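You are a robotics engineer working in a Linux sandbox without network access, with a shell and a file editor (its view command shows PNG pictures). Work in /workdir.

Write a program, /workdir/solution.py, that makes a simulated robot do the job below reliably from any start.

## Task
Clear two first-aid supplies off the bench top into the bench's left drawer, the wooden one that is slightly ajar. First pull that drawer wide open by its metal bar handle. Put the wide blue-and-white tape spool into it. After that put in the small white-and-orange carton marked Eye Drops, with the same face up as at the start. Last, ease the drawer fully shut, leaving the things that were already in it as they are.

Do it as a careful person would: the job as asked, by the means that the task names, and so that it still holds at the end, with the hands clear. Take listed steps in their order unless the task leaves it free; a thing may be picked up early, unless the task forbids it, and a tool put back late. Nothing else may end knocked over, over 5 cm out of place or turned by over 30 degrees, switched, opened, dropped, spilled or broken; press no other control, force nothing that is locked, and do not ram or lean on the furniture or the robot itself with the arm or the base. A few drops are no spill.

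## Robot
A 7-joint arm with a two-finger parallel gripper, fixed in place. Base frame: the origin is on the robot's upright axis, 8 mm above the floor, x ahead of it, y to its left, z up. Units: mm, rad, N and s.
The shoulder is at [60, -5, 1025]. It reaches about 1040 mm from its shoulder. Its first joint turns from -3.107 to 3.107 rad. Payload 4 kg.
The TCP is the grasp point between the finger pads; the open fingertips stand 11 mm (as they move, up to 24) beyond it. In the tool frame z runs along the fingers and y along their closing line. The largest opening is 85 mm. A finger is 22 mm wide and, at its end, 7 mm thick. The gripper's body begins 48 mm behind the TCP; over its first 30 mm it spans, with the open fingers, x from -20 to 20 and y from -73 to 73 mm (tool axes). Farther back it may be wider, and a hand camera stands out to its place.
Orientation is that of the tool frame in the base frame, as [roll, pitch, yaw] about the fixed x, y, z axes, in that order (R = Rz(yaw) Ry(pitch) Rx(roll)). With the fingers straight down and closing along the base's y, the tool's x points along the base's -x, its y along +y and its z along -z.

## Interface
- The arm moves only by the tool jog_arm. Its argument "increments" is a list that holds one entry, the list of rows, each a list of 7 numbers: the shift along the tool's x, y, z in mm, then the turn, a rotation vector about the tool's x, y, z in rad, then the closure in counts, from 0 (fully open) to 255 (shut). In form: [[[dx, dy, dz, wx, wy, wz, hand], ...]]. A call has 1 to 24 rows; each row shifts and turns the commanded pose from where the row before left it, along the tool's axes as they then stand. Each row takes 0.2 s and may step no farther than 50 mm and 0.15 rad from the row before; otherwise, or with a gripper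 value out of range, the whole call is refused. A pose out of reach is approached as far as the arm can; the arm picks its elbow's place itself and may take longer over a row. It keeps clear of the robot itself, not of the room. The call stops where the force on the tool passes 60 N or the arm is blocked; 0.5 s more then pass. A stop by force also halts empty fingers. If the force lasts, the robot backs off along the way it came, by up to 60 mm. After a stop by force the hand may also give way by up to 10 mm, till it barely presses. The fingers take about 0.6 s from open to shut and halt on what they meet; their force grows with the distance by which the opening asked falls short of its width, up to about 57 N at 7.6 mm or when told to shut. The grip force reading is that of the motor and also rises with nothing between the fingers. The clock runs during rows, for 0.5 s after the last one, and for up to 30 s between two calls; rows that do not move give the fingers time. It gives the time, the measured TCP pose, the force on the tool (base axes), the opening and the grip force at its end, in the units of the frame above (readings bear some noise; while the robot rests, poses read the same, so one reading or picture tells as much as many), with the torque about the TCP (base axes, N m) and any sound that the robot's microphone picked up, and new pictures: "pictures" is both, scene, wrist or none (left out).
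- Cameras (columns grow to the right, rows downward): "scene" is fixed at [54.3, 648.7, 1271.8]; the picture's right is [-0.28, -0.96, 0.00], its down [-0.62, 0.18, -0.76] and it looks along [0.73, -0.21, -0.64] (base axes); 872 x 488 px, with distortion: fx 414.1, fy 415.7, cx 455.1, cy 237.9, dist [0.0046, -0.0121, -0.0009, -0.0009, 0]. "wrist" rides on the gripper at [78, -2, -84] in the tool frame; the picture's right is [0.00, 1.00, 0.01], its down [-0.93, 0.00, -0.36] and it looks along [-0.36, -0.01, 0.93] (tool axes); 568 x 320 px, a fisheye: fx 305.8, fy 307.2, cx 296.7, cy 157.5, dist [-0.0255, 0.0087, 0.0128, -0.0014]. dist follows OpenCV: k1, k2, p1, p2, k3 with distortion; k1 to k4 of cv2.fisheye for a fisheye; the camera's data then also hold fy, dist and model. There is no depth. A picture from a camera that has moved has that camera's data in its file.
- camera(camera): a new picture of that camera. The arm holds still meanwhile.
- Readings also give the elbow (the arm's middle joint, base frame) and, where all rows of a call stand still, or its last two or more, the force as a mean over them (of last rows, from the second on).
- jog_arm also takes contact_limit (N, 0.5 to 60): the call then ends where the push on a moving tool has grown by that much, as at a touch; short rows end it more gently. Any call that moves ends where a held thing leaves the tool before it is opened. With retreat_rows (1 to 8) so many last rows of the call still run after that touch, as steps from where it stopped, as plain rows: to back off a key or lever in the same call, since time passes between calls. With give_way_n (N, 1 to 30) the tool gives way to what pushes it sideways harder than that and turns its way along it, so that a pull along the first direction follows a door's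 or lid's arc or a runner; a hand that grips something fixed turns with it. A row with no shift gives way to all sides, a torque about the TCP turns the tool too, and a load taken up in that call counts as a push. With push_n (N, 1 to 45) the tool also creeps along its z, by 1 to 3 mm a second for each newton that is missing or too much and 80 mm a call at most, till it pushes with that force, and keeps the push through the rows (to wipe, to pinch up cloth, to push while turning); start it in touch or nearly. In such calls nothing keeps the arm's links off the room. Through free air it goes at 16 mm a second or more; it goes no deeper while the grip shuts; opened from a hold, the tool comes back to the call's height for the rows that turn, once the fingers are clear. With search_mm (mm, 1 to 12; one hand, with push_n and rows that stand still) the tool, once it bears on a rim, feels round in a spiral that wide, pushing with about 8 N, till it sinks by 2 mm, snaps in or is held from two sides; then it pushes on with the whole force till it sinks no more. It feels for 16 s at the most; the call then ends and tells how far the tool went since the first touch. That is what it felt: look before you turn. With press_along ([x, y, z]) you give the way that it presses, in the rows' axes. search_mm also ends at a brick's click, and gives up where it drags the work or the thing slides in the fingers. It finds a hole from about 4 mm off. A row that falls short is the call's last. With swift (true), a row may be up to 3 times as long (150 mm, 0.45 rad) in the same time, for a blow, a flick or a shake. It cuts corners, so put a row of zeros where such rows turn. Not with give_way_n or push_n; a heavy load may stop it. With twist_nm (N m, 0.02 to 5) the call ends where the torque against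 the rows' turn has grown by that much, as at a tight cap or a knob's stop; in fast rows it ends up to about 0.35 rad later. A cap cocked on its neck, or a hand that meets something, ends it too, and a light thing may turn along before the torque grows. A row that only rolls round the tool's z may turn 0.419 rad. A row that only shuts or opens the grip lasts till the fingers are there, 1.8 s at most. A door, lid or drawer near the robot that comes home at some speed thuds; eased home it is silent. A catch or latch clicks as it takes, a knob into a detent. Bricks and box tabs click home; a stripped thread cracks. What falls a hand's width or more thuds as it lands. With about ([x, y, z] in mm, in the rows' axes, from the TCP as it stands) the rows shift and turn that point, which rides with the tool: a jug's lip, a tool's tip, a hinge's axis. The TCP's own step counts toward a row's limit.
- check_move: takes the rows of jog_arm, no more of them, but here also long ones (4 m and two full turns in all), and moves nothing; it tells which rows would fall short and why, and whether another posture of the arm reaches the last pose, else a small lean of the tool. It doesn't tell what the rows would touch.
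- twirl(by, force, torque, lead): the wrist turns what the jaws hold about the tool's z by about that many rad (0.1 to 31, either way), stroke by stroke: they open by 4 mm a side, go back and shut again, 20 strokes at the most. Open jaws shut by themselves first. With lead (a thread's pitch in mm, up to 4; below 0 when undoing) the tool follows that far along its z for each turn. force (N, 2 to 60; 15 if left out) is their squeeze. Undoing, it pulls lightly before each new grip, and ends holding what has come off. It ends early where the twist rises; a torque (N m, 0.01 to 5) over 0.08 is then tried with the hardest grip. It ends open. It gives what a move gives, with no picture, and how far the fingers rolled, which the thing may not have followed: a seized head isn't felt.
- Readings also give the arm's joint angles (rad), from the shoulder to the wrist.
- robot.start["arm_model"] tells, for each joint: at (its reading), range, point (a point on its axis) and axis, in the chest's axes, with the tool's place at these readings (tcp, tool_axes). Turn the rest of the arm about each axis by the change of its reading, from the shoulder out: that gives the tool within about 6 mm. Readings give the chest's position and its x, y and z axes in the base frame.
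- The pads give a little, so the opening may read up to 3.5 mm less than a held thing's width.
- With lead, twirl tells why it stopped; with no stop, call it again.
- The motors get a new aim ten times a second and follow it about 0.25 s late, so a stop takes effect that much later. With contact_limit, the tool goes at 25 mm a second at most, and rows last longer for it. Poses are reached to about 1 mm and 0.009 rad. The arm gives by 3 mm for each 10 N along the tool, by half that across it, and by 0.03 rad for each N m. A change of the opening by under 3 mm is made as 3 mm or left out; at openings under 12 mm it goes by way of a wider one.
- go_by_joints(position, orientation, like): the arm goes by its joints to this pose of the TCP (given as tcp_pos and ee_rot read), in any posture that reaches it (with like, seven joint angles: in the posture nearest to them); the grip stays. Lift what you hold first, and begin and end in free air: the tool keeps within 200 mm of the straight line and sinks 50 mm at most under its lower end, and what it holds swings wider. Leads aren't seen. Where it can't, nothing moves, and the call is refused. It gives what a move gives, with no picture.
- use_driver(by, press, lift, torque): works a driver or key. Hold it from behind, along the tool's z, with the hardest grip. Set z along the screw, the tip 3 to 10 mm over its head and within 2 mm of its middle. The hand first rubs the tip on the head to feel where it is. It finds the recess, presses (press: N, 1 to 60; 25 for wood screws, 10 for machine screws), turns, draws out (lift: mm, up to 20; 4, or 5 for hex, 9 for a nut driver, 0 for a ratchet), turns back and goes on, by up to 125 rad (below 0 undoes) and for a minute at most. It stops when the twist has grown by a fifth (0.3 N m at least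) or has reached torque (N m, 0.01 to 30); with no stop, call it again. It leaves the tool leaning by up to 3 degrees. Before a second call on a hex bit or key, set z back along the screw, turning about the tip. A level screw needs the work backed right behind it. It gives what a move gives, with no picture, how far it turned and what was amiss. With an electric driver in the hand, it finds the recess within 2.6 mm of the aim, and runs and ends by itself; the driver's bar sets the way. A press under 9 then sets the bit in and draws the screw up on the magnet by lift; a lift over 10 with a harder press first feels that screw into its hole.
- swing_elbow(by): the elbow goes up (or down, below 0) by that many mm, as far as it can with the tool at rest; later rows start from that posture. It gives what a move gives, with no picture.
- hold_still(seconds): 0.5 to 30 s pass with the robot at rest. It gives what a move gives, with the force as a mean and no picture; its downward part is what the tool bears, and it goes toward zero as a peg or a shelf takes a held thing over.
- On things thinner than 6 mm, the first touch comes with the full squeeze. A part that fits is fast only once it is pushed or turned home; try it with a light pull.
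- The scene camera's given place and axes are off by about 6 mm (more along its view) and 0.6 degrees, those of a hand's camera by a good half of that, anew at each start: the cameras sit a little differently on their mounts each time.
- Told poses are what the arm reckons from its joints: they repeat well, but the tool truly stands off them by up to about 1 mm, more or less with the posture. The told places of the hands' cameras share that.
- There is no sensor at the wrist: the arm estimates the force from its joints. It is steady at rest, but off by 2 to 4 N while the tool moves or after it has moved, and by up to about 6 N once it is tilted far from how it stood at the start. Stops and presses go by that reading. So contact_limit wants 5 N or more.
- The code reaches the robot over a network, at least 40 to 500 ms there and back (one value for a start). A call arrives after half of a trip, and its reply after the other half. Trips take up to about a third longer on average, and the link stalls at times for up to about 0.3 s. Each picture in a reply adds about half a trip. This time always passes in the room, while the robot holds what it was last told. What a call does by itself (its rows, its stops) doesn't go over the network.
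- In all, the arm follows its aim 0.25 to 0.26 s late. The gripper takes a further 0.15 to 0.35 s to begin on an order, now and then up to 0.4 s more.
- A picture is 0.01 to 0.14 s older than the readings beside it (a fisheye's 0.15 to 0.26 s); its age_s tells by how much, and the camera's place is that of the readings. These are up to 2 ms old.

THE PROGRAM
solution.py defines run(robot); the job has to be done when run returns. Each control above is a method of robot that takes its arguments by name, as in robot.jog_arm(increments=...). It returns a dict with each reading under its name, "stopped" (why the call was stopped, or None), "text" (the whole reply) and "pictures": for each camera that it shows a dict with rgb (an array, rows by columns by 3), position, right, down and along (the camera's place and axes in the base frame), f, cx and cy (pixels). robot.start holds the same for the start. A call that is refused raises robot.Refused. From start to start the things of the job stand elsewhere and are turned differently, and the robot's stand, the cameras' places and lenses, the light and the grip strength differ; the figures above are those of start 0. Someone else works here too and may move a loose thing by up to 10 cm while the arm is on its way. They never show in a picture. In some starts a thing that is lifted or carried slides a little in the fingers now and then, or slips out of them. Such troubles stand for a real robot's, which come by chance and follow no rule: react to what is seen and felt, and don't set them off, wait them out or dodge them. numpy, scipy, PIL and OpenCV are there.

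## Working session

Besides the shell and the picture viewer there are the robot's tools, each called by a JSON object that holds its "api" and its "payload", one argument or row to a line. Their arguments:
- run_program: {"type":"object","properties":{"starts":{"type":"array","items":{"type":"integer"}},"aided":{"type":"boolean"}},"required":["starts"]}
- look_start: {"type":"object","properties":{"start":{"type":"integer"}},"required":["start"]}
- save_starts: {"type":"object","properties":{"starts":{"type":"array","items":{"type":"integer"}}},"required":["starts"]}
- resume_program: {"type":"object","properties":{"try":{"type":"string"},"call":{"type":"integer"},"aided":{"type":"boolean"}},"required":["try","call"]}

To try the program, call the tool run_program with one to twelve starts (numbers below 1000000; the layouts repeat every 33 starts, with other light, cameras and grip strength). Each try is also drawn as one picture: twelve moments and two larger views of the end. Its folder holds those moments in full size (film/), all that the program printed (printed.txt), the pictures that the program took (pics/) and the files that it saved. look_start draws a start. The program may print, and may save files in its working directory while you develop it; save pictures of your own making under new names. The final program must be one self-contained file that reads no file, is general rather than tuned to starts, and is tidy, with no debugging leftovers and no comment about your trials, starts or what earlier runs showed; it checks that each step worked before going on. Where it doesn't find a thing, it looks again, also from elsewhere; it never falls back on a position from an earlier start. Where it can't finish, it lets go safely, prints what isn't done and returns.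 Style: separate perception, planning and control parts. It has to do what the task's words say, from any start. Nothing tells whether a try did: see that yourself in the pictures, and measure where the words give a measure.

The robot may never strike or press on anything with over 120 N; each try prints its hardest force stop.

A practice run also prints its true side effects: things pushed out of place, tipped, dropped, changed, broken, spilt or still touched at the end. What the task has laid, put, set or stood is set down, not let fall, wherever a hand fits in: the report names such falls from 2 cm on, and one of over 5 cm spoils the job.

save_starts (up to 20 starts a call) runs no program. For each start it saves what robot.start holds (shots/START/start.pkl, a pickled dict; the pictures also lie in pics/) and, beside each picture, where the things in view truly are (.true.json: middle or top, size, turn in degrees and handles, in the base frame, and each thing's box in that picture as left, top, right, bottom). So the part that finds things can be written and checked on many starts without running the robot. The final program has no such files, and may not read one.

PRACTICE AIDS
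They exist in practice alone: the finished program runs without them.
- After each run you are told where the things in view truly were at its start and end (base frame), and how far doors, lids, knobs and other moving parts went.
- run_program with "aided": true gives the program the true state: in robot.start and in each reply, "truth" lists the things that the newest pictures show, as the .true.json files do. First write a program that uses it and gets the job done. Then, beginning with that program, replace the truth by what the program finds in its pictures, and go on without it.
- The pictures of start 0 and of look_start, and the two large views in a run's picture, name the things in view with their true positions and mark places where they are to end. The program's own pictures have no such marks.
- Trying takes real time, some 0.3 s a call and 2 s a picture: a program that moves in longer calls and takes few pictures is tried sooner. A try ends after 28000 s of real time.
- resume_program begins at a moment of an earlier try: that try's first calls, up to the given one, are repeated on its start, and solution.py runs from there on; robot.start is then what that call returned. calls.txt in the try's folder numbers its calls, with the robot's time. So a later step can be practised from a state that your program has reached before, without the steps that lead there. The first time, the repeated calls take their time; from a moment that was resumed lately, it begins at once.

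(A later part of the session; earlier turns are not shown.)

```bash
cd /workdir/dev; cat p6_items.py hooks.py
```

```text
    # -- finding the spool and the carton

    def map_drawer(self):
        """Looks along the open drawer and maps its floor."""
        bench = self.bench
        bar = self.bar - self.pulled * bench.inward
        views = []
        for side in bench.side(bar) + np.linspace(-230, 230, 5):
            spot = bench.point(-self.pulled / 2, side)
            views.append(self.look(spot + 160 * UP, spot - 160 * UP, direct=bool(views)))
        return Surface(views, bench, self.inside.area if self.inside else measure_drawer(views, bench, bar))

    def close_ups(self, spot):
        """Three views of a spot on the bench top from different sides."""
        offsets = np.array([[-25, 110, 215], [-25, -110, 215], [-130, 0, 215]]) @ spin(bearing(spot - SHOULDER)).T
        return [self.look(spot + offset, spot, direct=count > 0) for count, offset in enumerate(offsets)]

    def find_on_top(self, model, known):
        """Looks for an item on the bench top from ever more places, and maps the top."""
        bench, middle = self.bench, self.bench.side(self.bar)
        area = Area(-10, 600, middle - 700, middle + 380, bench.top)
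        for depth, asides in SURVEYS:
            survey = [self.look(bench.point(depth - 80, middle + aside, 380), bench.point(depth, middle + aside),
                                direct=False) for aside in asides]
            grid = Surface([], bench, area).points + 27 * UP
            for spot in spot_items(model, survey, grid, Surface.CELL):
                views = self.close_ups(at_height(spot, bench.top))
                item = fit_item(model, views, at_height(spot, bench.top), known)
                if item:
                    self.top = Surface(survey + views, bench, area)
                    return item, self.top
        return None

    def find_in_drawer(self, model, known):
        """Looks for a lost item among what has changed in the drawer."""
        inside = self.map_drawer()
        for spot in inside.newcomers(self.inside):
            item = fit_item(model, inside.views, spot, known, in_drawer=True)
            if item:
                return item, inside
        return None

    def find(self, model, known):
        """An item and the map of what it lies on; one that was lost is first looked for under the hand."""
        searches = [self.find_on_top]
        if known:
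            searches.insert(0 if self.bench.depth(self.arm.position) < 20 else 1, self.find_in_drawer)
        for search in 2 * searches:
            found = search(model, known)
            if found:
                return found
        raise Failure(f"the {model.name} was not found")

    # -- moving them

    def holding(self):
        return self.arm.squeeze > HOLDING_FORCE and self.arm.opening > 15

    def check_hold(self):
        if not self.holding():
            raise Failure("the item slipped out of the fingers")

    def over_top(self, grasp):
        """The tool's pose with the item at carrying height over its place."""
        return grasp.pose(at_height(grasp.item.foot, self.bench.top + CARRY_HEIGHT))

    def take(self, item, grasp, backdrop):
        """Grips an item after a last look at it."""
        arm = self.arm
        self.travel(*self.over_top(grasp))
        arm.grip(grasp.width + APPROACH_GAP)
        self.reach(*grasp.pose(item.foot + CARRY_HEIGHT * UP), speed=100)
        arm.rest()
        seen, likeness = refine_item(item, [arm.view()], backdrop)
        if likeness < item.model.least_likeness - 0.1 or not seen.covers(item):
            raise Failure(f"the {item.model.name} is no longer where it was seen")
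        position, axes = grasp.pose(seen.foot)
        if not arm.move(position, axes, speed=25, contact_limit=8):
            if not arm.is_at(position, axes, slack=8.0):
                raise Failure(f"the fingers met something on their way round the {item.model.name}")
            arm.move(arm.position + 3 * UP)
        self.close_on(grasp.width)

    def close_on(self, width):
        """Feels for the item's true width, then grips it lightly; small steps need a run-up."""
        arm = self.arm
        for opening in width + np.arange(2.0, -8.0, -2 / 3):
            arm.grip(opening)
            felt, touched = arm.opening, arm.squeeze > TOUCH_FORCE
            arm.grip(felt + 4)
            if touched:
                arm.grip(felt - self.grip_depth)
                self.grip_depth = min(self.grip_depth, np.interp(arm.squeeze, FIRM_GRIPS, GRIP_DEPTHS))
                return self.check_hold()
        raise Failure("the fingers closed on nothing")

    def carry(self, position, axes, speed=150.0):
        self.check_hold()
        arrived = self.arm.is_at(position, axes, 4.0) or self.arm.go(position, axes, speed)
        self.check_hold()
        if not arrived:
            raise Failure("the hand was held up on its way")

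    def bring_over(self, release):
        """Carries the held item over its place; it crosses the top's edge only above the open drawer."""
        arm, bench, area, goal = self.arm, self.bench, self.inside.area, release.item.foot
        poses = [self.over_top(release)]
        if bench.depth(arm.position) * bench.depth(goal) < 0:
            side = np.clip(bench.side(arm.position + goal) / 2, area.right + 80, area.left - 80)
            poses.insert(0, release.pose(bench.point(0, side, CARRY_HEIGHT)))
        for position, axes in poses:
            if not arm.go(position, axes, speed=150) and self.holding() and not arm.reading["stopped"]:
                self.travel(position, axes)
            self.carry(position, axes)

    def set_down(self, release):
        """Lowers the held item till it is felt to stand and lets go; if it stops short, lifts it again."""
        arm = self.arm
        self.bring_over(release)
        position, axes = release.pose(release.item.foot)
        self.carry(position + CARRY_HEIGHT * UP, axes)
        for height, speed, limit in ((16, 25, 8), (-25, CREEP, 6)):
            arm.move(position + height * UP, axes, speed, contact_limit=limit)
            self.check_hold()
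        if arm.position[2] > position[2] + 14:
            self.carry(*self.over_top(release), speed=80)
            raise Failure("something was in the way at the chosen place")
        self.withdraw()

    def withdraw(self):
        """Opens the fingers just enough, takes the hand straight up and opens them fully."""
        arm = self.arm
        arm.grip(arm.opening + RELEASE_GAP)
        arm.move(arm.position + 45 * UP, speed=60)
        self.rise()
        arm.grip(FULL_OPENING)

    def let_go(self):
        """Sets down what is held right where the hand is."""
        if self.holding():
            self.arm.move(self.arm.position - 280 * UP, speed=15, contact_limit=8)

    def move_item(self, item, surface):
        """Takes an item one move further toward its place in the drawer; returns it as set down."""
        grasp, release = plan_move(item, surface, self.top, self.inside)
        self.take(item, grasp, WOOD if surface.sunken else STONE)
        self.carry(*self.over_top(grasp), speed=80)
        try:
            self.set_down(release)
        except Failure:
            if self.holding():
                self.top.rule_out(release.item, 20.0)
                self.inside.rule_out(release.item, 20.0)
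                self.set_down(grasp)
            raise
        return release.item

    def stow(self, model):
        """Puts an item into the open drawer with the same face up, and sees that it lies there so."""
        self.inside = self.inside or self.map_drawer()
        known = None
        for _ in range(MOST_MOVES):
            item, surface = self.find(model, known)
            known = known or item
            try:
                moved = self.move_item(item, surface)
            except Failure as failure:
                if isinstance(failure, OutOfReach) and surface.sunken:
                    self.undone.append(f"setting the {model.name} down; it lies in the drawer as it fell")
                    self.inside = surface
                    return
                print(f"Trying again: {failure}.")
                self.let_go()
                self.withdraw()
                continue
            if surface.sunken:
                self.inside = self.map_drawer()
            elif moved.foot[2] < self.bench.top:
                inside = self.map_drawer()
                seen = fit_item(model, inside.views, moved.foot, known, in_drawer=True)
                if seen and (seen.upright or not moved.upright):
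                    self.inside = inside
                    return
        raise Failure(f"the {model.name} could not be set down in the drawer")

    def give_up(self):
        """Leaves things safely as they are and draws the hand back."""
        arm = self.arm
        self.let_go()
        arm.grip(arm.opening + RELEASE_GAP)
        arm.move(arm.position - 60 * arm.axes[:, 2], speed=25, contact_limit=10)


def run(robot):
    job = Job(robot)
    steps = [("opening the drawer", job.open_drawer),
             ("putting in the tape spool", lambda: job.stow(spool_model())),
             ("putting in the eye drop carton", lambda: job.stow(carton_model())),
             ("shutting the drawer", job.shut_drawer)]
    for done, (_, step) in enumerate(steps):
        try:
            step()
        except (Failure, robot.Refused) as failure:
            print(f"Stopped: {failure}.")
            job.undone += [name for name, _ in steps[done:]]
            job.give_up()
            break
    for name in job.undone:
        print(f"Not done: {name}.")
    if not job.undone:
        print("The spool and the carton are in the drawer, and it is shut.")

# ---- development hooks ----
import pickle, atexit
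np.set_printoptions(suppress=True,precision=1,linewidth=200)
_LOG=[]; _TXT=open('trace.txt','w'); _TAG=['']
def note(*a): print(*a,file=_TXT,flush=True)
class _Spy:
    def __init__(s,r): s._r=r; s.start=r.start; s.Refused=r.Refused; s.last=r.start
    def __getattr__(s,n):
        f=getattr(s._r,n)
        def g(**kw):
            try: out=f(**kw)
            except Exception as e: note('   !!',n,e); raise
            if n=='camera':
                _LOG.append(dict(tag=_TAG[0],cam=kw['camera'],pic=out['pictures'][kw['camera']],truth=out.get('truth'),st={k:v for k,v in s.last.items() if k not in('pictures','truth')}))
                note('   pic',len(_LOG)-1,_TAG[0],kw['camera'])
            elif 'tcp_pos' in out:
                s.last=out
                note('   ',n[:3],len(kw['increments'][0]) if 'increments' in kw else '',{k:round(v,1) for k,v in kw.items() if isinstance(v,(int,float))} or '','t',out['time_s'],out['tcp_pos'],'F',out['ft_force'],'w',out['grip_width'],out['grip_force'],'q',np.array(out['joint angles']),(out['stopped'] or '').replace('the force on the tool changed by as much as was asked','TOUCH').split(';')[0][:150],[l for l in out['text'].split('\n') if 'sound' in l or 'heard' in l or 'short' in l] or '')
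            return out
        return g
def _traced(owner,name,tag=False):
    f=owner[name] if isinstance(owner,dict) else getattr(owner,name)
    def g(*a,**k):
        if tag: old=_TAG[0]; _TAG[0]=name; note('>>',name)
        try: out=f(*a,**k)
        except Failure as e: note('<< FAIL',name,e); raise
        finally:
            if tag: _TAG[0]=old
        note('<<',name,' '.join(repr(out).replace('np.float64','').split())[:400]); return out
    owner.__setitem__(name,g) if isinstance(owner,dict) else setattr(owner,name,g)
for _n in ('fit_bench','left_end','meeting_point','plan_bar_hold','camera_shift','fit_item','plan_grasp','plan_place','spot_items','measure_drawer'):
    if _n in globals(): _traced(globals(),_n)
for _n,_f in list(vars(Job).items()):
    if callable(_f) and not _n.startswith('_') and _n not in('look','reach','holding','bar_pose','rise','travel','close_ups','check_hold','over_top','bring_over','resistance'): _traced(Job,_n,True)
Item.__repr__=lambda s:'%s foot%s up%s yaw%.0f size%s top%s'%(s.model.name,s.foot,np.round(s.axes[2]).astype(int),bearing(s.axes[:,0])/DEG,s.size,np.round(s.top).astype(int))
_refine=refine_item
def refine_item(*a,**k):
    o=_refine(*a,**k); note('   refine',o[0],'like %.2f'%o[1]); return o
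_traced(Surface,'newcomers')
_init=Job.__init__; _J=[]
def _i(s,r): _init(s,r); _J.append(s)
Job.__init__=_i
_open=Job.open_drawer
def _o(s): _open(s); s.opened=s.pulled
Job.open_drawer=_o
for _n in('push_home','sight_drawer'):
    def _w(s,*a,_f=getattr(Job,_n)):
        o=_f(s,*a); note('SHUT',s.pulled-s.bench.depth(s.bar)-10); return o
    setattr(Job,_n,_w)
_carry=Job.carry
def _c(self,*a,**k):
    try: _carry(self,*a,**k)
    finally:
        old=_TAG[0]; _TAG[0]='held'; self.arm.view(); _TAG[0]=old
        for t in _LOG[-1]['truth'] or []:
            if t['name'] in('tape spool','eye drop carton'):
                d=self.arm.axes.T@(t['centre']-self.arm.position)
                if np.linalg.norm(d)<60: note('HELD',t['name'],d,'tilt',t['tilt'],t['size'])
Job.carry=_c
_run=run
def run(robot):
    try: _run(_Spy(robot))
    finally:
        pickle.dump(_LOG,open('log.pkl','wb')); j=_J[0]; B=j.bench
        if B: pickle.dump(dict(pulled=getattr(j,'opened',j.pulled),bench=(B.yaw,B.offset,B.top),bar=j.bar,shift=j.arm.camera_shift),open('state.pkl','wb'))
```

```bash
cd /workdir/dev; cat p2_items.py
```

```text
# ---------------------------------------------------------------------------
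# Perception: the spool and the carton
# ---------------------------------------------------------------------------

# Log colours against the stone bench top, on faces that look up.
WHITE, ORANGE = np.array([0.37, 0.41, 0.51]), np.array([0.2, -0.02, -0.07])
NAVY, BORE = np.array([-0.98, -0.65, 0.17]), np.array([-1.6, -1.5, -1.0])
STONE, WOOD = np.zeros(3), np.array([-0.06, -0.17, -0.3])
SHADE = 0.55              # upright faces are darker by this much
LIGHT_AND_TINTS = np.array([[0, 1, 0], [3, -3, 0], [0, -2, 2]], np.float32).T
RING = np.array([level(angle) for angle in np.arange(0, 360, 18) * DEG])


@dataclass
class Model:
    """What an item looks like. Its facets are (corners, normal, colour) and span -1 to 1."""
    name: str
    facets: list
    usual_size: np.ndarray
    stretches: np.ndarray     # the ways in which its size can differ
    rests: list               # the turns about x and y, in degrees, in which it can lie
    least_likeness: float


def spool_model():
    """White tape between two navy flanges with a dark bore."""
    facets = [(np.array([a + half * UP, b + half * UP, b - half * UP, a - half * UP]), unit(a + b), colour)
              for half, colour in ((1.0, NAVY), (0.86, WHITE)) for a, b in zip(RING, np.roll(RING, 1, 0))]
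    facets += [(radius * RING + end, end, colour)
               for radius, colour in ((1.0, NAVY), (0.48, BORE)) for end in (UP, -UP)]
    return Model("spool", facets, np.array([39.0, 39.0, 26.0]), np.array([[1, 1, 0], [0, 0, 1]]),
                 [(0, 0), (90, 0)], 0.7)


def carton_model():
    """A white box; its two printed faces have an orange band along the lower edge and an orange drop."""
    square = np.array([[1, 1, 1], [1, 1, -1], [1, -1, -1], [1, -1, 1]], float)
    facets = [(sign * np.roll(square, axis, 1), sign * np.eye(3)[axis], WHITE)
              for axis in range(3) for sign in (1, -1)]
    band = np.array([[1, -1, 1], [1, -0.33, 1], [-1, -0.33, 1], [-1, -1, 1]])
    drop = np.array([[-0.76, 0.7, 1], [-0.62, 0.05, 1], [-0.76, -0.2, 1], [-0.9, 0.05, 1]])
    for mark in (band, drop):
        facets += [(mark, UP, ORANGE), (mark[:, [0, 2, 1]] * [1, -1, 1], np.array([0, -1, 0]), ORANGE)]
    return Model("carton", facets, np.array([54.0, 31.0, 29.0]), np.eye(3),
                 [(0, 0), (90, 0), (180, 0), (-90, 0), (0, 90), (0, -90)], 0.55)


@dataclass
class Item:
    """An item at rest: the middle of its underside, its own axes and its size along them."""
    model: Model
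    foot: np.ndarray
    axes: np.ndarray
    size: np.ndarray
    top: np.ndarray           # the face that belongs up, in its own axes

    @property
    def height(self):
        return float(np.abs(self.axes[2]) @ self.size)

    @property
    def upright(self):
        return self.axes[2] @ self.top > 0.5

    def place(self, corners):
        """The model's points in the base frame."""
        return (corners * self.size / 2) @ self.axes.T + self.foot + self.height / 2 * UP

    def outline(self, margin=0.0):
        """The corners of its plan view, from its foot."""
        corners = np.concatenate([facet[0] for facet in self.model.facets]) * (self.size / 2 + margin)
        plan = cv2.convexHull((corners @ self.axes[:2].T).astype(np.float32))[:, 0]
        return np.column_stack([plan, np.zeros(len(plan))])

    def covers(self, other):
        """Whether the other item takes up nearly the same place."""
        mine, theirs = (((item.foot + item.outline()) @ RING.T).max(0) for item in (self, other))
        return np.abs(mine - theirs).max() < 8.0


def level_patch(centre, reach, step=1.0):
    """A horizontal square grid of points: columns run along x, rows along y."""
    y, x = np.mgrid[-reach:reach + step / 2:step, -reach:reach + step / 2:step]
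    return np.stack([x, y, np.zeros_like(x)], -1) + centre


def relative_colours(view, points):
    """Log colours at a grid of points against their median, which cancels light and colour cast."""
    colours, shown = view.rectify(points)
    if shown.sum() < 50:
        return np.zeros_like(colours), shown
    return (colours - np.median(colours[shown], axis=0)) * shown[..., None], shown


def climb(score, steps):
    """Pattern search from zero for the parameters that maximise a score."""
    best = np.zeros(len(steps))
    moves = [sign * move for move in np.diag(steps) if move.any() for sign in (1, -1)]
    for scale in (2.0, 1.0, 0.5, 0.2):
        for _ in range(25):
            better = max([best] + [best + scale * move for move in moves], key=score)
            if better is best:
                break
            best = better
    return best


def ring_mean(image, inner, outer):
    """The mean of an image over a ring round each pixel."""
    radius = np.hypot(*np.mgrid[-outer:outer + 1, -outer:outer + 1])
    ring = ((radius >= inner) & (radius <= outer)).astype(np.float32)
    return cv2.filter2D(image.astype(np.float32), -1, ring / ring.sum())


def best_spots(scores, points, least):
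    """Up to three separate points with a score of at least `least`, best first."""
    spots = []
    while len(spots) < 3 and scores.max() >= least:
        spots.append(points[np.unravel_index(np.argmax(scores), scores.shape)])
        scores = scores * (np.linalg.norm(points - spots[-1], axis=-1) > 40)
    return spots


def spot_items(model, views, points, step):
    """Places on a level grid that look like the item from above, best first."""
    def around(image, inner, outer):
        return ring_mean(image, inner / step, int(round(outer / step)))

    upright, toppled, seen = np.zeros((3,) + points.shape[:2])
    for view in views:
        colours, shown = relative_colours(view, points)
        red, green, blue = np.moveaxis(colours, -1, 0)
        coloured = (np.abs(red - green) > 0.12) | (np.abs(red - blue) > 0.18)
        if model.name == "spool":
            navy = (blue - green > 0.35) & (blue - red > 0.45) & (green < -0.25)
            score = around(navy, 11, 16) - 1.5 * around(blue - red > 0.3, 32, 44)
        else:
            orange = (red - green > 0.17) & (red - blue > 0.22) & (red > -0.3)
            score = np.minimum(4 * around(orange, 0, 16), 1.0) - 2.0 * around(coloured, 40, 56)
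            score += 0.2 * around(orange, 0, 26)
        upright = np.maximum(upright, score * shown)
        white = (green > 0.2) & (np.abs(red - green) < 0.12)
        toppled += shown * (around(white, 0, 10) + 0.3 * around(white, 0, 30) - 2 * around(white, 40, 56))
        seen += shown
    return best_spots(np.maximum(upright, 0.6 * toppled / np.maximum(seen, 1)), points, 0.35)


class Sighting:
    """What some views show on a level patch round a spot, to hold painted items against."""

    def __init__(self, views, centre, reach, step, backdrop):
        self.centre, self.reach, self.step, self.backdrop = centre, reach, step, backdrop
        self.eyes, self.images, self.shown = [], [], []
        for view in views:
            colours, shown = relative_colours(view, level_patch(centre, reach, step))
            self.eyes.append(view.position)
            self.images.append(colours.astype(np.float32) @ LIGHT_AND_TINTS)
            self.shown.append(shown[..., None])

    def paint(self, item, reach):
        """The item as each view would show it on the patch's middle part."""
        count = int(round(2 * reach / self.step)) + 1
        images = [np.zeros((count, count, 3), np.float32) for _ in self.eyes]
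        for corners, normal, colour in item.model.facets:
            corners, normal = item.place(corners), item.axes @ normal
            colour = (colour - SHADE * (1 - normal[2]) - self.backdrop) @ LIGHT_AND_TINTS
            for eye, image in zip(self.eyes, images):
                if normal @ (eye - corners[0]) > 0:
                    flat = eye + (corners - eye) * (self.centre[2] - eye[2]) / (corners[:, 2:] - eye[2])
                    cells = (flat - self.centre + reach)[:, :2] / self.step
                    cv2.fillConvexPoly(image, np.round(16 * cells).astype(np.int32), colour.tolist(), shift=4)
        return images

    def match(self, item):
        """How much of what is seen the item accounts for."""
        painted = self.paint(item, self.reach)
        common = sum(np.vdot(a, b) for a, b in zip(painted, self.images))
        return common / np.sqrt(sum(np.vdot(a * shown, a) for a, shown in zip(painted, self.shown)) + 1e-6)

    def likeness(self, item):
        """From -1 to 1, how well the item with a bare rim round it agrees with what is seen."""
        rim = disc(int(3 / self.step))
        near = [cv2.dilate(image.any(-1).astype(np.uint8), rim) > 0 for image in self.paint(item, self.reach)]
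        return self.match(item) / np.sqrt(sum(np.sum(a[b] ** 2) for a, b in zip(self.images, near)) + 1e-6)

    def slide(self, item, within):
        """The best match of an item that is shifted about the patch's middle, and the shifted item."""
        painted = self.paint(item, self.reach - within)
        common = sum(cv2.matchTemplate(a, b, cv2.TM_CCORR) for a, b in zip(self.images, painted))
        _, best, _, cell = cv2.minMaxLoc(common)
        shift = at_height(np.array(cell) * self.step - within, 0)
        return best / np.linalg.norm(painted), replace(item, foot=item.foot + shift)


def refine_item(item, views, backdrop, resize=False, lift=False):
    """Adjusts an item's place and turn, and if asked its size or level; returns it and its likeness."""
    sighting = Sighting(views, item.foot + item.height * UP, 72, 0.6, backdrop)
    stretches = item.model.stretches

    def adjusted(x):
        return replace(item, foot=item.foot + x[:3], axes=spin(x[3]) @ item.axes,
                       size=item.size + x[4:] @ stretches)

    steps = [1, 1, 1.5 * lift, 2 * DEG] + [1.5 * resize] * len(stretches)
    best = adjusted(climb(lambda x: sighting.match(adjusted(x)), steps))
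    return best, sighting.likeness(best)


def fit_item(model, views, near, known=None, in_drawer=False):
    """The item that lies close to `near` on any face, or None; `known` is how it was first seen."""
    size = known.size if known else model.usual_size
    backdrop, within = (WOOD, 12) if in_drawer else (STONE, 24)
    coarse, fine = (Sighting(views, near + 25 * UP, 78, step, backdrop) for step in (1.5, 0.6))
    starts = []
    for rest in Rotation.from_euler("xy", model.rests, degrees=True).as_matrix():
        items = [Item(model, near, spin(turn) @ rest, size, known.top if known else rest[2])
                 for turn in np.arange(0, 360, 10) * DEG]
        starts.append(max((coarse.slide(item, within) for item in items), key=itemgetter(0)))
    enough = 0.8 * max(match for match, _ in starts)
    fits = [refine_item(item, views, backdrop, resize=not in_drawer, lift=in_drawer)
            for match, item in starts if match > enough]
    fits = [item for item, likeness in fits
            if likeness > model.least_likeness and np.abs(np.log(np.abs(item.size) / size)).max() < 0.36]
    # Where two faces look nearly alike, the one that usually lies up is given the benefit.
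    return max(fits, key=lambda item: fine.match(item) * (1.03 if item.axes[2, 2] > 0.5 else 1), default=None)


# ---------------------------------------------------------------------------
# Perception: free room on the bench top and in the drawer
# ---------------------------------------------------------------------------

def agreeing_height(views, points, heights):
    """The height at which a level grid of points looks most alike from all views, and how alike."""
    def detail(view, z):
        colours, shown = view.rectify(points * [1, 1, 0] + z * UP)
        light = colours[..., 1] * shown
        fine, coarse = (blur(light, sigma) / (blur(shown, sigma) + 1e-4) for sigma in (1.0, 3.0))
        return np.tanh((fine - coarse) / 0.04), blur(shown, 3.0) > 0.9

    def agreement(z):
        details = [detail(view, z) for view in views]
        pairs = [(a[seen & too], b[seen & too]) for (a, seen), (b, too) in combinations(details, 2)]
        return sum(2 * a @ b for a, b in pairs) / (sum(a @ a + b @ b for a, b in pairs) + 1e-6)

    scores = [agreement(z) for z in heights]
    return float(heights[np.argmax(scores)]), float(max(scores))


def foreign_pixels(view, points):
    """Marks what differs from the surface that most of these points lie on."""
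    pixels = view.project(points).reshape(-1, 2)
    pixels = pixels[view.shows(pixels)]
    if len(pixels) < 200:
        return np.ones_like(view.hidden)
    colours = blur(view.log, 1.0)
    tint = colours[..., :2] - colours[..., 1:]
    tint -= np.median(sample(tint, pixels), axis=0)
    foreign = (np.abs(tint.sum(-1)) > 0.2) | (np.abs(tint[..., 0] - 0.6 * tint[..., 1]) > 0.13)
    light = colours.mean(-1)
    foreign |= cv2.morphologyEx(light, cv2.MORPH_BLACKHAT, disc(3)) > 0.2
    plain = ~foreign & (view.hidden == 0)
    foreign |= light - blur(light * plain, 14) / (blur(plain, 14) + 1e-4) > 0.3
    foreign = cv2.morphologyEx(foreign.astype(np.uint8), cv2.MORPH_OPEN, disc(1))
    return cv2.morphologyEx(foreign, cv2.MORPH_CLOSE, disc(6))


@dataclass
class Area:
    """A level rectangle in the bench's frame."""
    front: float
    back: float
    right: float
    left: float
    floor: float


class Surface:
    """A map of what lies on a level surface; rows run along the bench's depth, columns to its left."""

    CELL = 2.0

    def __init__(self, views, bench, area):
        self.views, self.bench, self.area = views, bench, area
        self.sunken = area.floor < bench.top
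        self.depth, self.side = np.mgrid[area.front:area.back:self.CELL, area.right:area.left:self.CELL]
        self.points = bench.point(self.depth, self.side, area.floor - bench.top)
        masks = [foreign_pixels(view, self.points).astype(np.float32) for view in views]
        self.taken = np.zeros(self.depth.shape, np.uint8)
        for height in (0.0, 12.0, 24.0):
            empty = np.zeros(self.depth.shape, bool)
            for view, mask in zip(views, masks):
                pixels = view.project(self.points + height * UP)
                empty |= view.shows(pixels) & (sample(mask, pixels) < 0.3)
            self.taken |= ~empty
        self.taken = cv2.morphologyEx(self.taken, cv2.MORPH_OPEN, disc(1))

    def cells(self, offsets):
        """Base-frame offsets as (column, row) steps."""
        return np.stack([offsets @ self.bench.left, offsets @ self.bench.inward], -1) / self.CELL

    def cell_of(self, points):
        return self.cells(points - self.points[0, 0])

    def cover(self, item, margin):
        """The cells under an item."""
        corners = self.cell_of(item.foot + item.outline(margin))
        return cv2.fillConvexPoly(np.zeros_like(self.taken), np.round(corners).astype(np.int32), 1)

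    def rule_out(self, item, margin):
        """Marks an item's place as one to keep away from."""
        self.taken |= self.cover(item, margin)

    def room(self, without=None, besides=None):
        """Each cell's distance to the nearest thing, below zero inside one."""
        taken = self.taken.copy()
        if without:
            taken &= 1 - self.cover(without, 7.0)
            taken = cv2.morphologyEx(taken, cv2.MORPH_OPEN, disc(1))
        if besides:
            taken |= self.cover(besides, 12.0)
        taken[[0, -1]], taken[:, [0, -1]] = 1, 1
        distance = ndimage.distance_transform_edt(1 - taken) - ndimage.distance_transform_edt(taken)
        return (self.CELL * distance).astype(np.float32)

    def newcomers(self, earlier):
        """Places where the views differ from earlier ones from the same viewpoints, most changed first."""
        changed, seen = np.zeros((2,) + self.depth.shape)
        for views in zip(earlier.views, self.views):
            (old, was_shown), (new, shown) = (relative_colours(view, self.points + 22 * UP) for view in views)
            changed += was_shown & shown & (np.linalg.norm(blur(new - old, 1.0) @ LIGHT_AND_TINTS, axis=-1) > 0.4)
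            seen += was_shown & shown
        changed /= np.maximum(seen, 1)
        scores = ring_mean(changed, 0, 7) + ring_mean(changed * (1 - earlier.taken), 0, 13)
        return best_spots(scores, self.points, 0.7)


def measure_drawer(views, bench, bar):
    """The inside of the open drawer whose handle is at `bar`; its walls are of pale wood."""
    front, back, middle = bench.depth(bar) + 66, -18.0, bench.side(bar)
    sink = bench.top - bar[2]
    depth, side = np.mgrid[front + 30:back - 50:2.0, -420:420.1:2.0]
    wood, seen = np.zeros(side.shape[1]), np.zeros(side.shape[1])
    for view in views:
        colours, shown = view.rectify(bench.point(depth, middle + side, -0.53 * sink))
        warmth = blur(colours[..., 0] - colours[..., 2], 1.0)
        inside = shown & (np.abs(side) < 230)
        if inside.sum() > 200:
            weight = shown * np.exp(-np.abs(bench.side(view.position) - middle - side) / 50)
            wood += (weight * (warmth > np.percentile(warmth[inside], 65) - 0.2)).sum(0)
            seen += weight.sum(0)
    wood, seen = wood + wood[::-1], seen + seen[::-1]
    beyond = (side[0] > 200) & (wood <= 0.25 * seen)
    half = (side[0][beyond].min() if beyond.any() else 200.0) - 14
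    depth, side = np.mgrid[front + 10:back - 30:2.0, -half + 20:half - 20:2.0]
    points = bench.point(depth, middle + side, -1.5 * sink)
    bare = [view.without(cv2.dilate(foreign_pixels(view, points), disc(3))) for view in views]
    floor, likeness = agreeing_height(bare, points, bench.top - np.arange(1.25 * sink, 1.8 * sink, 1.5))
    if likeness < 0.4:
        raise Failure("the drawer's floor was not made out")
    return Area(front, back, middle - half, middle + half, floor)
```

```bash
cd /workdir/dev; grep -v '^    jog\|^    go_' ../runs/052_start76/trace.txt | cut -c1-330 | tail -90
```

```text
   pic 40 find_on_top wrist
   refine spool foot[766.3 -51.5 639.1] up[0 0 1] yaw70 size[76.8 76.8 17.8] top[0 0 1] like 0.15
   refine spool foot[790.3 -77.5 639.1] up[0 1 0] yaw32 size[39.  39.  15.5] top[0 1 0] like 0.13
<< fit_item None
   pic 41 find_on_top wrist
   pic 42 find_on_top wrist
   pic 43 find_on_top wrist
   pic 44 find_on_top wrist
<< spot_items [array([664.8, 149.2, 666.1]), array([631.5, 742.8, 666.1]), array([965.1, 635.5, 666.1])]
   pic 45 find_on_top wrist
   pic 46 find_on_top wrist
   pic 47 find_on_top wrist
   refine spool foot[663.3 152.7 639.1] up[0 0 1] yaw80 size[35.7 35.7 40. ] top[0 0 1] like 0.89
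<< fit_item None
   pic 48 find_on_top wrist
   pic 49 find_on_top wrist
   pic 50 find_on_top wrist
<< fit_item None
   pic 51 find_on_top wrist
   pic 52 find_on_top wrist
   pic 53 find_on_top wrist
   refine spool foot[993.8 678.  639.1] up[0 0 1] yaw47 size[73.5 73.5 29.4] top[0 0 1] like 0.59
<< fit_item None
<< find_on_top None
>> find_on_top
   pic 54 find_on_top wrist
   pic 55 find_on_top wrist
   pic 56 find_on_top wrist
<< spot_items [array([661.2, 153.5, 666.1]), array([714.1, 10. , 666.1]), array([956.2, 389.2, 666.1])]
   pic 57 find_on_top wrist
   pic 58 find_on_top wrist
   pic 59 find_on_top wrist
   refine spool foot[663.7 153.  639.1] up[0 0 1] yaw64 size[36.8 36.8 39.5] top[0 0 1] like 0.90
<< fit_item None
   pic 60 find_on_top wrist
   pic 61 find_on_top wrist
   pic 62 find_on_top wrist
   refine spool foot[715.1  43.  639.1] up[0 1 0] yaw88 size[26.2 26.2 32. ] top[0 1 0] like 0.23
<< fit_item None
   pic 63 find_on_top wrist
   pic 64 find_on_top wrist
   pic 65 find_on_top wrist
   refine spool foot[993.2 422.7 639.1] up[0 0 1] yaw71 size[81.  81.  32.5] top[0 0 1] like 0.66
<< fit_item None
   pic 66 find_on_top wrist
   pic 67 find_on_top wrist
   pic 68 find_on_top wrist
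<< spot_items [array([1065.1, 696.5, 666.1]), array([819.8, 411.9, 666.1]), array([ 811.5, -109.5, 666.1])]
   pic 69 find_on_top wrist
   pic 70 find_on_top wrist
   pic 71 find_on_top wrist
   refine spool foot[1003.6  678.   639.1] up[0 1 0] yaw120 size[57. 57. 26.] top[0 1 0] like 0.51
<< fit_item None
   pic 72 find_on_top wrist
   pic 73 find_on_top wrist
   pic 74 find_on_top wrist
   refine spool foot[776.8 385.9 639.1] up[0 0 1] yaw60 size[68.2 68.2 75.5] top[0 0 1] like 0.22
<< fit_item None
   pic 75 find_on_top wrist
   pic 76 find_on_top wrist
   pic 77 find_on_top wrist
   refine spool foot[766.  -48.8 639.1] up[0 0 1] yaw70 size[77.5 77.5 13.7] top[0 0 1] like 0.14
   refine spool foot[792.5 -71.5 639.1] up[0 1 0] yaw76 size[37.5 37.5 14. ] top[0 1 0] like 0.15
<< fit_item None
   pic 78 find_on_top wrist
   pic 79 find_on_top wrist
   pic 80 find_on_top wrist
   pic 81 find_on_top wrist
<< spot_items [array([664.8, 149.2, 666.1]), array([631.5, 742.8, 666.1]), array([965.1, 635.5, 666.1])]
   pic 82 find_on_top wrist
   pic 83 find_on_top wrist
   pic 84 find_on_top wrist
   refine spool foot[662.8 153.  639.1] up[0 0 1] yaw62 size[36.  36.  40.7] top[0 0 1] like 0.89
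<< fit_item None
   pic 85 find_on_top wrist
   pic 86 find_on_top wrist
   pic 87 find_on_top wrist
<< fit_item None
   pic 88 find_on_top wrist
   pic 89 find_on_top wrist
   pic 90 find_on_top wrist
   refine spool foot[993.6 677.5 639.1] up[0 0 1] yaw76 size[74.2 74.2 30.5] top[0 0 1] like 0.59
<< fit_item None
<< find_on_top None
<< FAIL find the spool was not found
<< FAIL stow the spool was not found
>> give_up
>> let_go
<< let_go None
<< give_up None
```

```bash
cd /workdir/dev; cat ../runs/052_start77/printed.txt; grep -n -A22 '>> close_on' ../runs/052_start77/trace.txt | sed 's/q \[[^]]*\]//' | cut -c1-200; grep -n 'crack' ../runs/052_start77/trace.txt | cut -c1-300
```

```text
Trying again: the item slipped out of the fingers.
The spool and the carton are in the drawer, and it is shut.
177:>> close_on
178-    jog 1  t 180.5 [896.6, 8.1, 761.1] F [-0.9, 0.3, -1.8] w 37.2 0.0   
179-    jog 1  t 182.1 [896.4, 8.3, 760.6] F [-0.9, 0.3, -1.9] w 41.3 0.1   
180-    jog 1  t 183.6 [896.4, 8.3, 760.7] F [-0.9, 0.3, -1.9] w 36.5 0.1   
181-    jog 1  t 185.1 [896.4, 8.2, 760.7] F [-0.9, 0.2, -1.9] w 40.3 0.0   
182-    jog 1  t 186.7 [896.4, 8.3, 760.7] F [-0.9, 0.3, -1.8] w 35.3 0.1   
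183-    jog 1  t 188.2 [896.4, 8.3, 760.7] F [-0.9, 0.2, -1.8] w 39.1 0.1   
184-    jog 1  t 189.7 [896.4, 8.3, 760.7] F [-0.9, 0.2, -1.9] w 35.3 0.0   
185-    jog 1  t 191.0 [896.4, 8.2, 760.7] F [-1.0, 0.2, -1.9] w 39.1 0.0   
186-    jog 1  t 192.2 [896.4, 8.2, 760.7] F [-0.9, 0.2, -1.7] w 34.3 0.7   
187-    jog 1  t 193.7 [896.4, 8.2, 760.7] F [-0.9, 0.3, -1.9] w 38.4 0.0   
188-    jog 1  t 195.3 [896.4, 8.3, 760.7] F [-0.8, 0.3, -1.9] w 34.3 5.3   
189-    jog 1  t 196.8 [896.4, 8.3, 760.7] F [-0.9, 0.2, -1.9] w 37.9 0.1   
190-    jog 1  t 198.5 [896.4, 8.2, 760.7] F [-0.9, 0.2, -1.8] w 34.3 34.0   
191-<< close_on None
192-<< take None
193->> carry
194-    jog 4  t 200.1 [895.7, 9.1, 811.3] F [0.3, 0.5, 0.6] w 34.3 34.3   
195-<< carry None
196-   pic 25 held wrist
197-HELD tape spool [-4.4 -0.8 18.1] tilt 0 [35.0, 35.0, 27.0]
198->> set_down
199-    jog 11  t 203.9 [625.0, 188.4, 809.3] F [-0.7, 0.5, 0.8] w 34.3 33.4   
--
293:>> close_on
294-    jog 1  t 304.7 [632.1, 3.4, 758.1] F [-1.3, 1.5, -0.8] w 32.4 0.0   
295-    jog 1  t 306.2 [632.1, 3.4, 758.1] F [-1.3, 1.6, -0.8] w 36.5 0.0   
296-    jog 1  t 307.7 [632.1, 3.4, 758.1] F [-1.4, 1.6, -0.8] w 31.2 0.0   
297-    jog 1  t 309.3 [632.1, 3.4, 758.1] F [-1.3, 1.6, -0.9] w 35.3 0.0   
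298-    jog 1  t 310.8 [632.1, 3.4, 758.1] F [-1.3, 1.6, -0.8] w 31.2 0.1   
299-    jog 1  t 312.4 [632.1, 3.4, 758.1] F [-1.3, 1.6, -0.8] w 35.3 0.0   
300-    jog 1  t 313.9 [632.1, 3.4, 758.1] F [-1.4, 1.6, -0.8] w 30.5 0.1   
301-    jog 1  t 315.1 [632.1, 3.4, 758.1] F [-1.3, 1.6, -0.9] w 34.3 0.2   
302-    jog 1  t 316.6 [632.1, 3.4, 758.1] F [-1.3, 1.6, -0.9] w 29.5 2.4   
303-    jog 1  t 318.2 [632.1, 3.4, 758.1] F [-1.3, 1.6, -0.8] w 33.6 0.0   
304-    jog 1  t 320.8 [632.1, 3.6, 758.6] F [-1.5, 1.4, -1.6] w 25.2 0.1  stopped in row 1: the held thing left the tool ['heard: crack']
305-<< FAIL close_on the item slipped out of the fingers
306-<< FAIL take the item slipped out of the fingers
307-<< FAIL move_item the item slipped out of the fingers
308->> let_go
309-<< let_go None
310->> withdraw
311-    jog 1  t 322.2 [632.1, 3.6, 758.2] F [-1.4, -0.1, 0.3] w 33.6 0.1   
312-    jog 4  t 323.9 [632.1, 4.1, 803.7] F [-1.4, 0.7, -2.5] w 34.1 0.0   
313-    jog 1  t 325.0 [632.3, 3.9, 819.3] F [-0.2, 1.7, 0.4] w 34.1 0.0   
314-    jog 2  t 326.3 [631.8, 4.0, 859.7] F [0.8, 0.6, -1.0] w 34.1 0.1   
315-    jog 1  t 327.9 [632.1, 4.1, 860.1] F [0.5, 0.8, -1.1] w 85.2 0.1   
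--
361:>> close_on
362-    jog 1  t 383.4 [631.0, 2.6, 760.3] F [-1.0, 0.7, -2.0] w 25.9 0.0   
363-    jog 1  t 385.0 [631.0, 2.6, 760.3] F [-1.0, 0.7, -2.0] w 30.0 0.1   
364-    jog 1  t 386.4 [631.0, 2.6, 760.3] F [-1.0, 0.7, -2.0] w 25.2 0.1   
365-    jog 1  t 387.8 [631.0, 2.6, 760.3] F [-1.0, 0.7, -2.0] w 29.3 0.0   
366-    jog 1  t 389.1 [631.0, 2.6, 760.3] F [-1.0, 0.7, -2.0] w 24.0 0.0   
367-    jog 1  t 390.7 [631.0, 2.6, 760.3] F [-1.0, 0.7, -2.0] w 28.1 0.2   
368-    jog 1  t 392.2 [631.0, 2.6, 760.3] F [-1.0, 0.7, -2.0] w 24.0 0.0   
369-    jog 1  t 393.9 [631.0, 2.6, 760.3] F [-0.9, 0.7, -2.0] w 28.1 0.1   
370-    jog 1  t 395.3 [631.0, 2.6, 760.2] F [-0.5, 0.7, -2.5] w 23.3 0.6   
371-    jog 1  t 396.9 [631.0, 2.6, 760.3] F [-0.6, 0.7, -2.6] w 27.1 0.0   
372-    jog 1  t 398.4 [630.9, 2.6, 760.3] F [-0.6, 0.7, -2.5] w 23.3 4.1   
373-    jog 1  t 399.9 [631.0, 2.6, 760.3] F [-0.6, 0.7, -2.5] w 28.1 0.1   
374-    jog 1  t 401.3 [631.0, 2.6, 760.3] F [-0.5, 0.7, -2.5] w 22.8 21.4   
375-<< close_on None
376-<< take None
377->> carry
378-    jog 4  t 403.0 [633.0, 3.0, 809.3] F [0.4, 1.0, -1.7] w 22.8 21.9   
379-<< carry None
380-   pic 48 held wrist
381-HELD eye drop carton [-0.9  0.1 15.3] tilt 1 [52.0, 30.0, 30.0]
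382->> set_down
383-    jog 8  t 406.0 [602.2, 153.2, 809.2] F [-0.9, 0.6, -0.8] w 22.8 21.1   
304:    jog 1  t 320.8 [632.1, 3.6, 758.6] F [-1.5, 1.4, -1.6] w 25.2 0.1 q [ 0.   0.9  0.   1.4 -0.   0.8  1.5] stopped in row 1: the held thing left the tool ['heard: crack']
```

```bash
cd /workdir/dev; cat t_sq2.py; cat x_law.py; sed -n 1,60p p5_drawer.py; grep -n "30[0-9]\.[0-9]" ../runs/052_start77/calls.txt | head
```

```text
import glob,re,sys,pickle,numpy as np
rows={}
for f in sorted(sum([glob.glob('/workdir/runs/%s*/trace.txt'%p) for p in sys.argv[1:]],[])):
    L=open(f).read().split('\n'); name=None; full=None; G=pickle.load(open(f.replace('trace.txt','log.pkl'),'rb'))
    S={t['name'][0]:t['size'] for g in G[::-1] for t in g['truth'] or [] if t['name'] in('tape spool','eye drop carton')}
    W=lambda l:(lambda m:m and (float(m.group(1)),float(m.group(2))))(re.search(r' w ([\d.]+) ([\d.]+) q',l))
    o={}
    for i,l in enumerate(L):
        if l.startswith('<< take_handle') and full is None: full=W(L[i-1])[1]
        if l.startswith('<< plan_grasp'): name=l.split('item=')[1].split()[0]
        if l.startswith('<< close_on') and name not in o:
            a=[W(x) or (0,0) for x in L[i-5:i]]; sz=S['t' if name=='spool' else 'e'][:2]; w=min(sz,key=lambda s:abs(s-a[2][0]))
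            o[name]='%s true%.0f prev%.1f felt%+.1f/%.1f -> %+.1f/%4.1f'%(name[0],w,a[0][1],a[2][0]-w,a[2][1],a[4][0]-w,a[4][1])
    if len(o)==2 and full>48: rows[f.split('/')[-2]]=(full,f.split('/')[-2][9:],o['spool'],'|',o['carton'])
for r in sorted(rows.values()): print(*r)


def run(robot):
    A=Arm(robot)
    for ask in np.arange(A.opening-23,10,-2/3):
        A.grip(ask+4); A.grip(ask)
        if A.squeeze>1.2: break
    W=A.opening; print('touch ask %.1f'%ask,W,A.squeeze)
    for total in (3.4,4.7,6.0,7.7):
        out=[]
        for d in (0.7,1.0,1.33,1.67,2.0,2.33,2.67,3.0,3.7):
            F=[]
            for k in range(2):
                A.grip(W-d+total); A.grip(W-d); F.append('%.0f'%A.squeeze)
            out.append('%.1f:%s'%(d,','.join(F)))
        print('total',total,*out)
    A.grip(W+15)
# ---------------------------------------------------------------------------
# Control: the job
# ---------------------------------------------------------------------------

WIDE_OPEN = 260.0         # the least pull that counts as wide open
CREEP = 7.0               # mm a second, toward a stop or a surface
EASING = 1.0              # mm a second, as the drawer comes home
MOST_DRAG = 42.0          # that a drawer may have
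TRAVEL_HEIGHT = 130.0     # of the empty hand over the bench top
TOUCH_FORCE = 1.2         # the grip force that tells of a first touch
HOLDING_FORCE = 3.5       # and of a thing that is held
GRIP_DEPTHS = (3.7, 3.0)  # the opening asked lies this far under the item's width,
FIRM_GRIPS = (24, 32)     # the less the firmer an earlier grip turned out
MOST_MOVES = 12           # for one item, with those that fail
SURVEYS = [(180, (100, -100, -300)), (320, (-450, -150, 150)), (60, (220, 0, -220, -440))]   # depth, sides


class Job:
    """The steps of the job, each with its checks."""

    def __init__(self, robot):
        self.arm = Arm(robot)
        self.bench = None
        self.bar = None           # the middle of the handle's bar as first found
        self.hold = None
        self.pulled = 0.0         # how far the drawer stands out from there
        self.drag = 0.0           # the force that moves the drawer
        self.grip_depth = GRIP_DEPTHS[0]
        self.top = None           # the newest map of the bench top
        self.inside = None        # and of the drawer's floor, without the item in hand
        self.undone = []          # what has to be reported as not done

    def reach(self, position, axes=None, speed=200.0, slack=4.0):
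        if not self.arm.go(position, axes, speed, slack):
            raise Failure(f"the hand did not get to {np.round(position).tolist()}")

    def rise(self):
        """Lifts the hand clear of everything, drawing it in where the arm is stretched."""
        arm, height = self.arm, self.bench.top + TRAVEL_HEIGHT
        if arm.position[2] < height - 10:
            arm.move(at_height(arm.position, max(arm.position[2], height - 40)), speed=120)
            self.reach(within_reach(at_height(arm.position, height), arm.axes), slack=10.0)

    def travel(self, position, axes):
        """Takes the hand to a pose by way of the free air over the bench top, where the arm unwinds."""
        self.rise()
        height = max(position[2], self.bench.top + TRAVEL_HEIGHT)
        if not self.arm.unwind(within_reach(at_height(position, height), axes), axes):
            raise Failure("the hand was held up on its way")
        self.reach(position, axes)

    def look(self, eye, target, direct=True):
        (self.reach if direct else self.travel)(*viewing_pose(self.arm.mount, eye, target))
        self.arm.rest()
        return self.arm.view()

    # -- the bench and the drawer

    def find_bench(self):
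        """Measures the bench's frame; returns the side coordinate of its left end."""
184:184 303.2 s jog_arm
185:185 304.7 s jog_arm
186:186 306.2 s jog_arm
187:187 307.7 s jog_arm
188:188 309.3 s jog_arm
```

```bash
cd /workdir/dev; sed -n 60,270p p5_drawer.py
```

```text
        """Measures the bench's frame; returns the side coordinate of its left end."""
        arm = self.arm
        arm.grip(FULL_OPENING)
        height = arm.position[2] + 40
        for turn in np.array([0, 0, 50, -100]) * DEG:
            views = [arm.view("scene"), arm.view()]
            for guess in guess_benches(views)[:2]:
                side = np.clip(left_end(views, guess) - 420, *(guess.side(SHOULDER) + np.array([-560, 560])))
                height = max(height, guess.top + 240)
                eyes = [at_height(guess.point(depth, side), height + 120) for depth in (-190, 40, 190)]
                edge = guess.point(0, side)
                arm.unwind(*viewing_pose(arm.mount, eyes[1], edge))
                self.calibrate_camera(guess.point(260, side), height + 120)
                close = [self.look(eye, (edge + at_height(eye, edge[2])) / 2) for eye in eyes[::-1]]
                self.bench = fit_bench(close)
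                if self.bench:
                    return self.follow_edge(close)
            outward = bearing(arm.position - SHOULDER) + turn
            arm.unwind(at_height(SHOULDER + 500 * level(outward), height), tool_axes(outward, 35 * DEG))
        raise Failure("the bench was not found")

    def follow_edge(self, views):
        """Looks further left along the front edge till it is seen to end."""
        bench = self.bench
        end = left_end(views, bench)
        for _ in range(3):
            views = views + [self.look(bench.point(-20, end - 60, 380), bench.point(20, end - 30))]
            end, before = left_end(views, bench), end
            if end - before < 50:
                break
        return end

    def calibrate_camera(self, spot, height):
        """Finds the hand camera's true seat from the fingers, seen against the bare bench top."""
        arm = self.arm
        view = self.look(at_height(spot, height), spot + 120 * level(bearing(spot - SHOULDER)))
        arm.camera_shift += camera_shift(view, arm.position, arm.axes, arm.opening)

    def sight_bar(self, near, slope, back):
        """Looks at the bar from `back` short of holding it; returns the camera's place and the ray."""
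        position, axes = self.hold.pose(near, slope, back)
        place, tilt = self.arm.mount
        aside = np.tan(tilt) * (BAR_IN_PADS + back - place[2]) - place[0]
        self.reach(position + aside * axes[:, 0], axes)
        self.arm.rest()
        view = self.arm.view()
        return view.position, find_bar(view, self.bench, near)

    def locate_bar(self, near, slope):
        """The middle of a bar handle close to `near`, from looks at it along several slopes."""
        bench = self.bench
        above, axes = self.hold.pose(near, slope, 170)
        self.reach(at_height(above, np.clip(self.arm.position[2], bench.top + 120, bench.top + 200)), axes)
        eye, ray = self.sight_bar(near, slope, 170)
        if ray is not None:
            near = eye + ray * ((near - eye) @ bench.inward) / (ray @ bench.inward)
            sights = [self.sight_bar(near, angle, 100) for angle in (STEEP_SLOPE, FLAT_SLOPE, LOW_SLOPE)]
            sights = [(eye, ray)] + [sight for sight in sights if sight[1] is not None]
            if len(sights) >= 3:
                bar, miss = meeting_point(*zip(*sights))
                if miss < 6 and -110 < bench.depth(bar) < 10:
                    return bar
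        raise Failure("no handle shows there")

    def find_handle(self, end):
        """The first bar handle from the bench's left end."""
        for slope, from_end in product((STEEP_SLOPE, LOW_SLOPE), (390, 290, 480, 190, 580)):
            near = self.bench.point(-45, end - from_end, -0.145 * self.bench.top)
            self.hold = plan_bar_hold(self.bench, near)
            with suppress(Failure):
                return self.locate_bar(near, slope)
        raise Failure("the drawer's handle was not found")

    def bar_pose(self, pulled, back=0.0):
        return self.hold.pose(self.bar - pulled * self.bench.inward, self.hold.slope(pulled), back)

    def sight_drawer(self):
        """Corrects how far the drawer stands out by a look at its handle."""
        inward = self.bench.inward
        self.reach(*self.bar_pose(self.pulled, back=100))
        self.arm.grip(FULL_OPENING)
        slope = min(self.hold.slope(self.pulled), STEEP_SLOPE)
        eye, ray = self.sight_bar(self.bar - self.pulled * inward, slope, 100)
        if ray is not None:
            point, miss = meeting_point([eye, self.bar], [ray, inward])
            if miss < 10:
                self.pulled = float((self.bar - point) @ inward)

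    def take_handle(self):
        arm = self.arm
        arm.grip(BAR_OPENING)
        self.reach(*self.bar_pose(self.pulled, back=35), slack=2.0)
        if not arm.move(*self.bar_pose(self.pulled), speed=25, contact_limit=12):
            raise Failure("the fingers met something short of the handle")
        arm.grip(0)
        if not 5 < arm.opening < 18:
            raise Failure("the fingers did not close on the handle")

    def leave_handle(self):
        arm = self.arm
        arm.grip(BAR_OPENING)
        arm.move(arm.position - 35 * arm.axes[:, 2], speed=60)

    def work_handle(self, action):
        """Takes the handle, does something with it and lets go; after a failure, looks and tries again."""
        for _ in range(4):
            try:
                self.take_handle()
                return action()
            except Failure as failure:
                print(f"Trying again: {failure}.")
            finally:
                self.leave_handle()
            self.sight_drawer()
        raise Failure("the drawer could not be moved by its handle")

    def slide_drawer(self, goal, speed, limit):
        """Slides the drawer by the held bar; tells whether it got there before the force rose by `limit`."""
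        arm, inward = self.arm, self.bench.inward
        (start, start_axes), (end, end_axes) = self.bar_pose(self.pulled), self.bar_pose(goal)
        relief = arm.GIVE * (arm.force - (arm.force @ inward) * inward)
        levelling = np.clip(start[2] - arm.position[2], -1.2, 1.2) * UP
        free = arm.move(arm.position + end - start + relief + levelling, end_axes @ start_axes.T @ arm.axes,
                        speed, contact_limit=limit)
        self.pulled = float((self.bar - arm.position - BAR_IN_PADS * arm.axes[:, 2]) @ inward)
        if arm.opening < 4:
            raise Failure("the handle slipped out of the fingers")
        return free

    def press_drawer(self, goal, speed, limit):
        """Like `slide_drawer`, with the tips of the shut fingers against the bar."""
        arm, inward = self.arm, self.bench.inward
        touch, _ = self.hold.pressing_pose(self.bar)
        free = arm.move(at_height(arm.position + (self.pulled - goal) * inward, touch[2]), speed=speed,
                        contact_limit=limit)
        self.pulled = float((touch - arm.position) @ inward)
        return free

    def resistance(self, way):
        """The force against pulling the drawer out (way 1) or pushing it in (way -1)."""
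        return max(way * self.arm.force @ self.bench.inward, 0.0)

    def slide_along(self, goal):
        """Slides the drawer over a stretch that has no stop, and notes its drag."""
        way, stage, limit = np.sign(goal - self.pulled), 35.0, 55.0
        for _ in range(8):
            if way * (goal - self.pulled) < 15:
                return
            if not self.slide_drawer(self.pulled + way * min(stage, abs(goal - self.pulled)), 25, limit):
                break
            stage, limit, self.drag = 100.0, 20.0, self.resistance(way)
        raise Failure("the drawer sticks")

    def creep_to_stop(self, shift, beyond, speed):
        """Creeps on with the drawer; tells whether it came to stand at a stop before `beyond`."""
        way = np.sign(beyond - self.pulled)
        for _ in range(20):
            before = self.pulled
            limit = float(np.clip(self.drag + 12 - self.resistance(way), 8, 55))
            free = shift(before + way * 4.5 * speed, speed, limit)
            if way * (self.pulled - beyond) > 0:
                break
            if way * (self.pulled - before) < 1.5 * speed and (not free or self.resistance(way) > self.drag + 8):
                return True
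        return False

    def pull_out(self):
        """Pulls the drawer out to its stop, unless it stands wide open already."""
        if self.pulled < WIDE_OPEN:
            self.slide_along(WIDE_OPEN - 10)
            if not self.creep_to_stop(self.slide_drawer, LONGEST_PULL + 30, CREEP):
                raise Failure("the drawer did not come to its stop")

    def open_drawer(self):
        """Pulls the drawer out to its stop, and takes the hand up over it."""
        self.bar = self.find_handle(self.find_bench())
        self.work_handle(self.pull_out)
        self.rise()
        self.arm.grip(FULL_OPENING)
        middle = self.bench.point(-self.pulled / 2, self.bench.side(self.bar))
        position, axes = viewing_pose(self.arm.mount, middle + 340 * UP, middle)
        self.arm.go(position)
        self.arm.unwind(position, axes)

    def push_home(self, flush):
        """Presses on the bar till the drawer goes no further; tells whether that was near `flush`."""
        arm = self.arm
        self.pulled += 30
        self.reach(*self.hold.pressing_pose(self.bar - self.pulled * self.bench.inward), speed=100, slack=2.0)
        arm.grip(0)
        self.press_drawer(flush + 7, CREEP, min(self.drag + 12, 55))
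        stopped = self.creep_to_stop(self.press_drawer, flush - 10, EASING)
        arm.move(arm.position - 40 * arm.axes[:, 2], speed=60)
        return stopped and self.pulled < flush + 7

    def shut_drawer(self):
        """Slides the drawer in by its handle, eases it home, and sees that it stays there."""
        flush = self.bench.depth(self.bar) + 10       # a shut drawer's bar lies about under the top's rim
        self.arm.grip(BAR_OPENING)
        self.travel(*self.bar_pose(self.pulled, back=35))
        self.work_handle(lambda: self.slide_along(flush + 25))
        for _ in range(4):
            felt_home = self.push_home(flush)
            self.sight_drawer()
            if felt_home and self.pulled < flush + 7:
                return
            self.drag = min(self.drag + 6, MOST_DRAG)
        raise Failure("the drawer stops short of shut")
```

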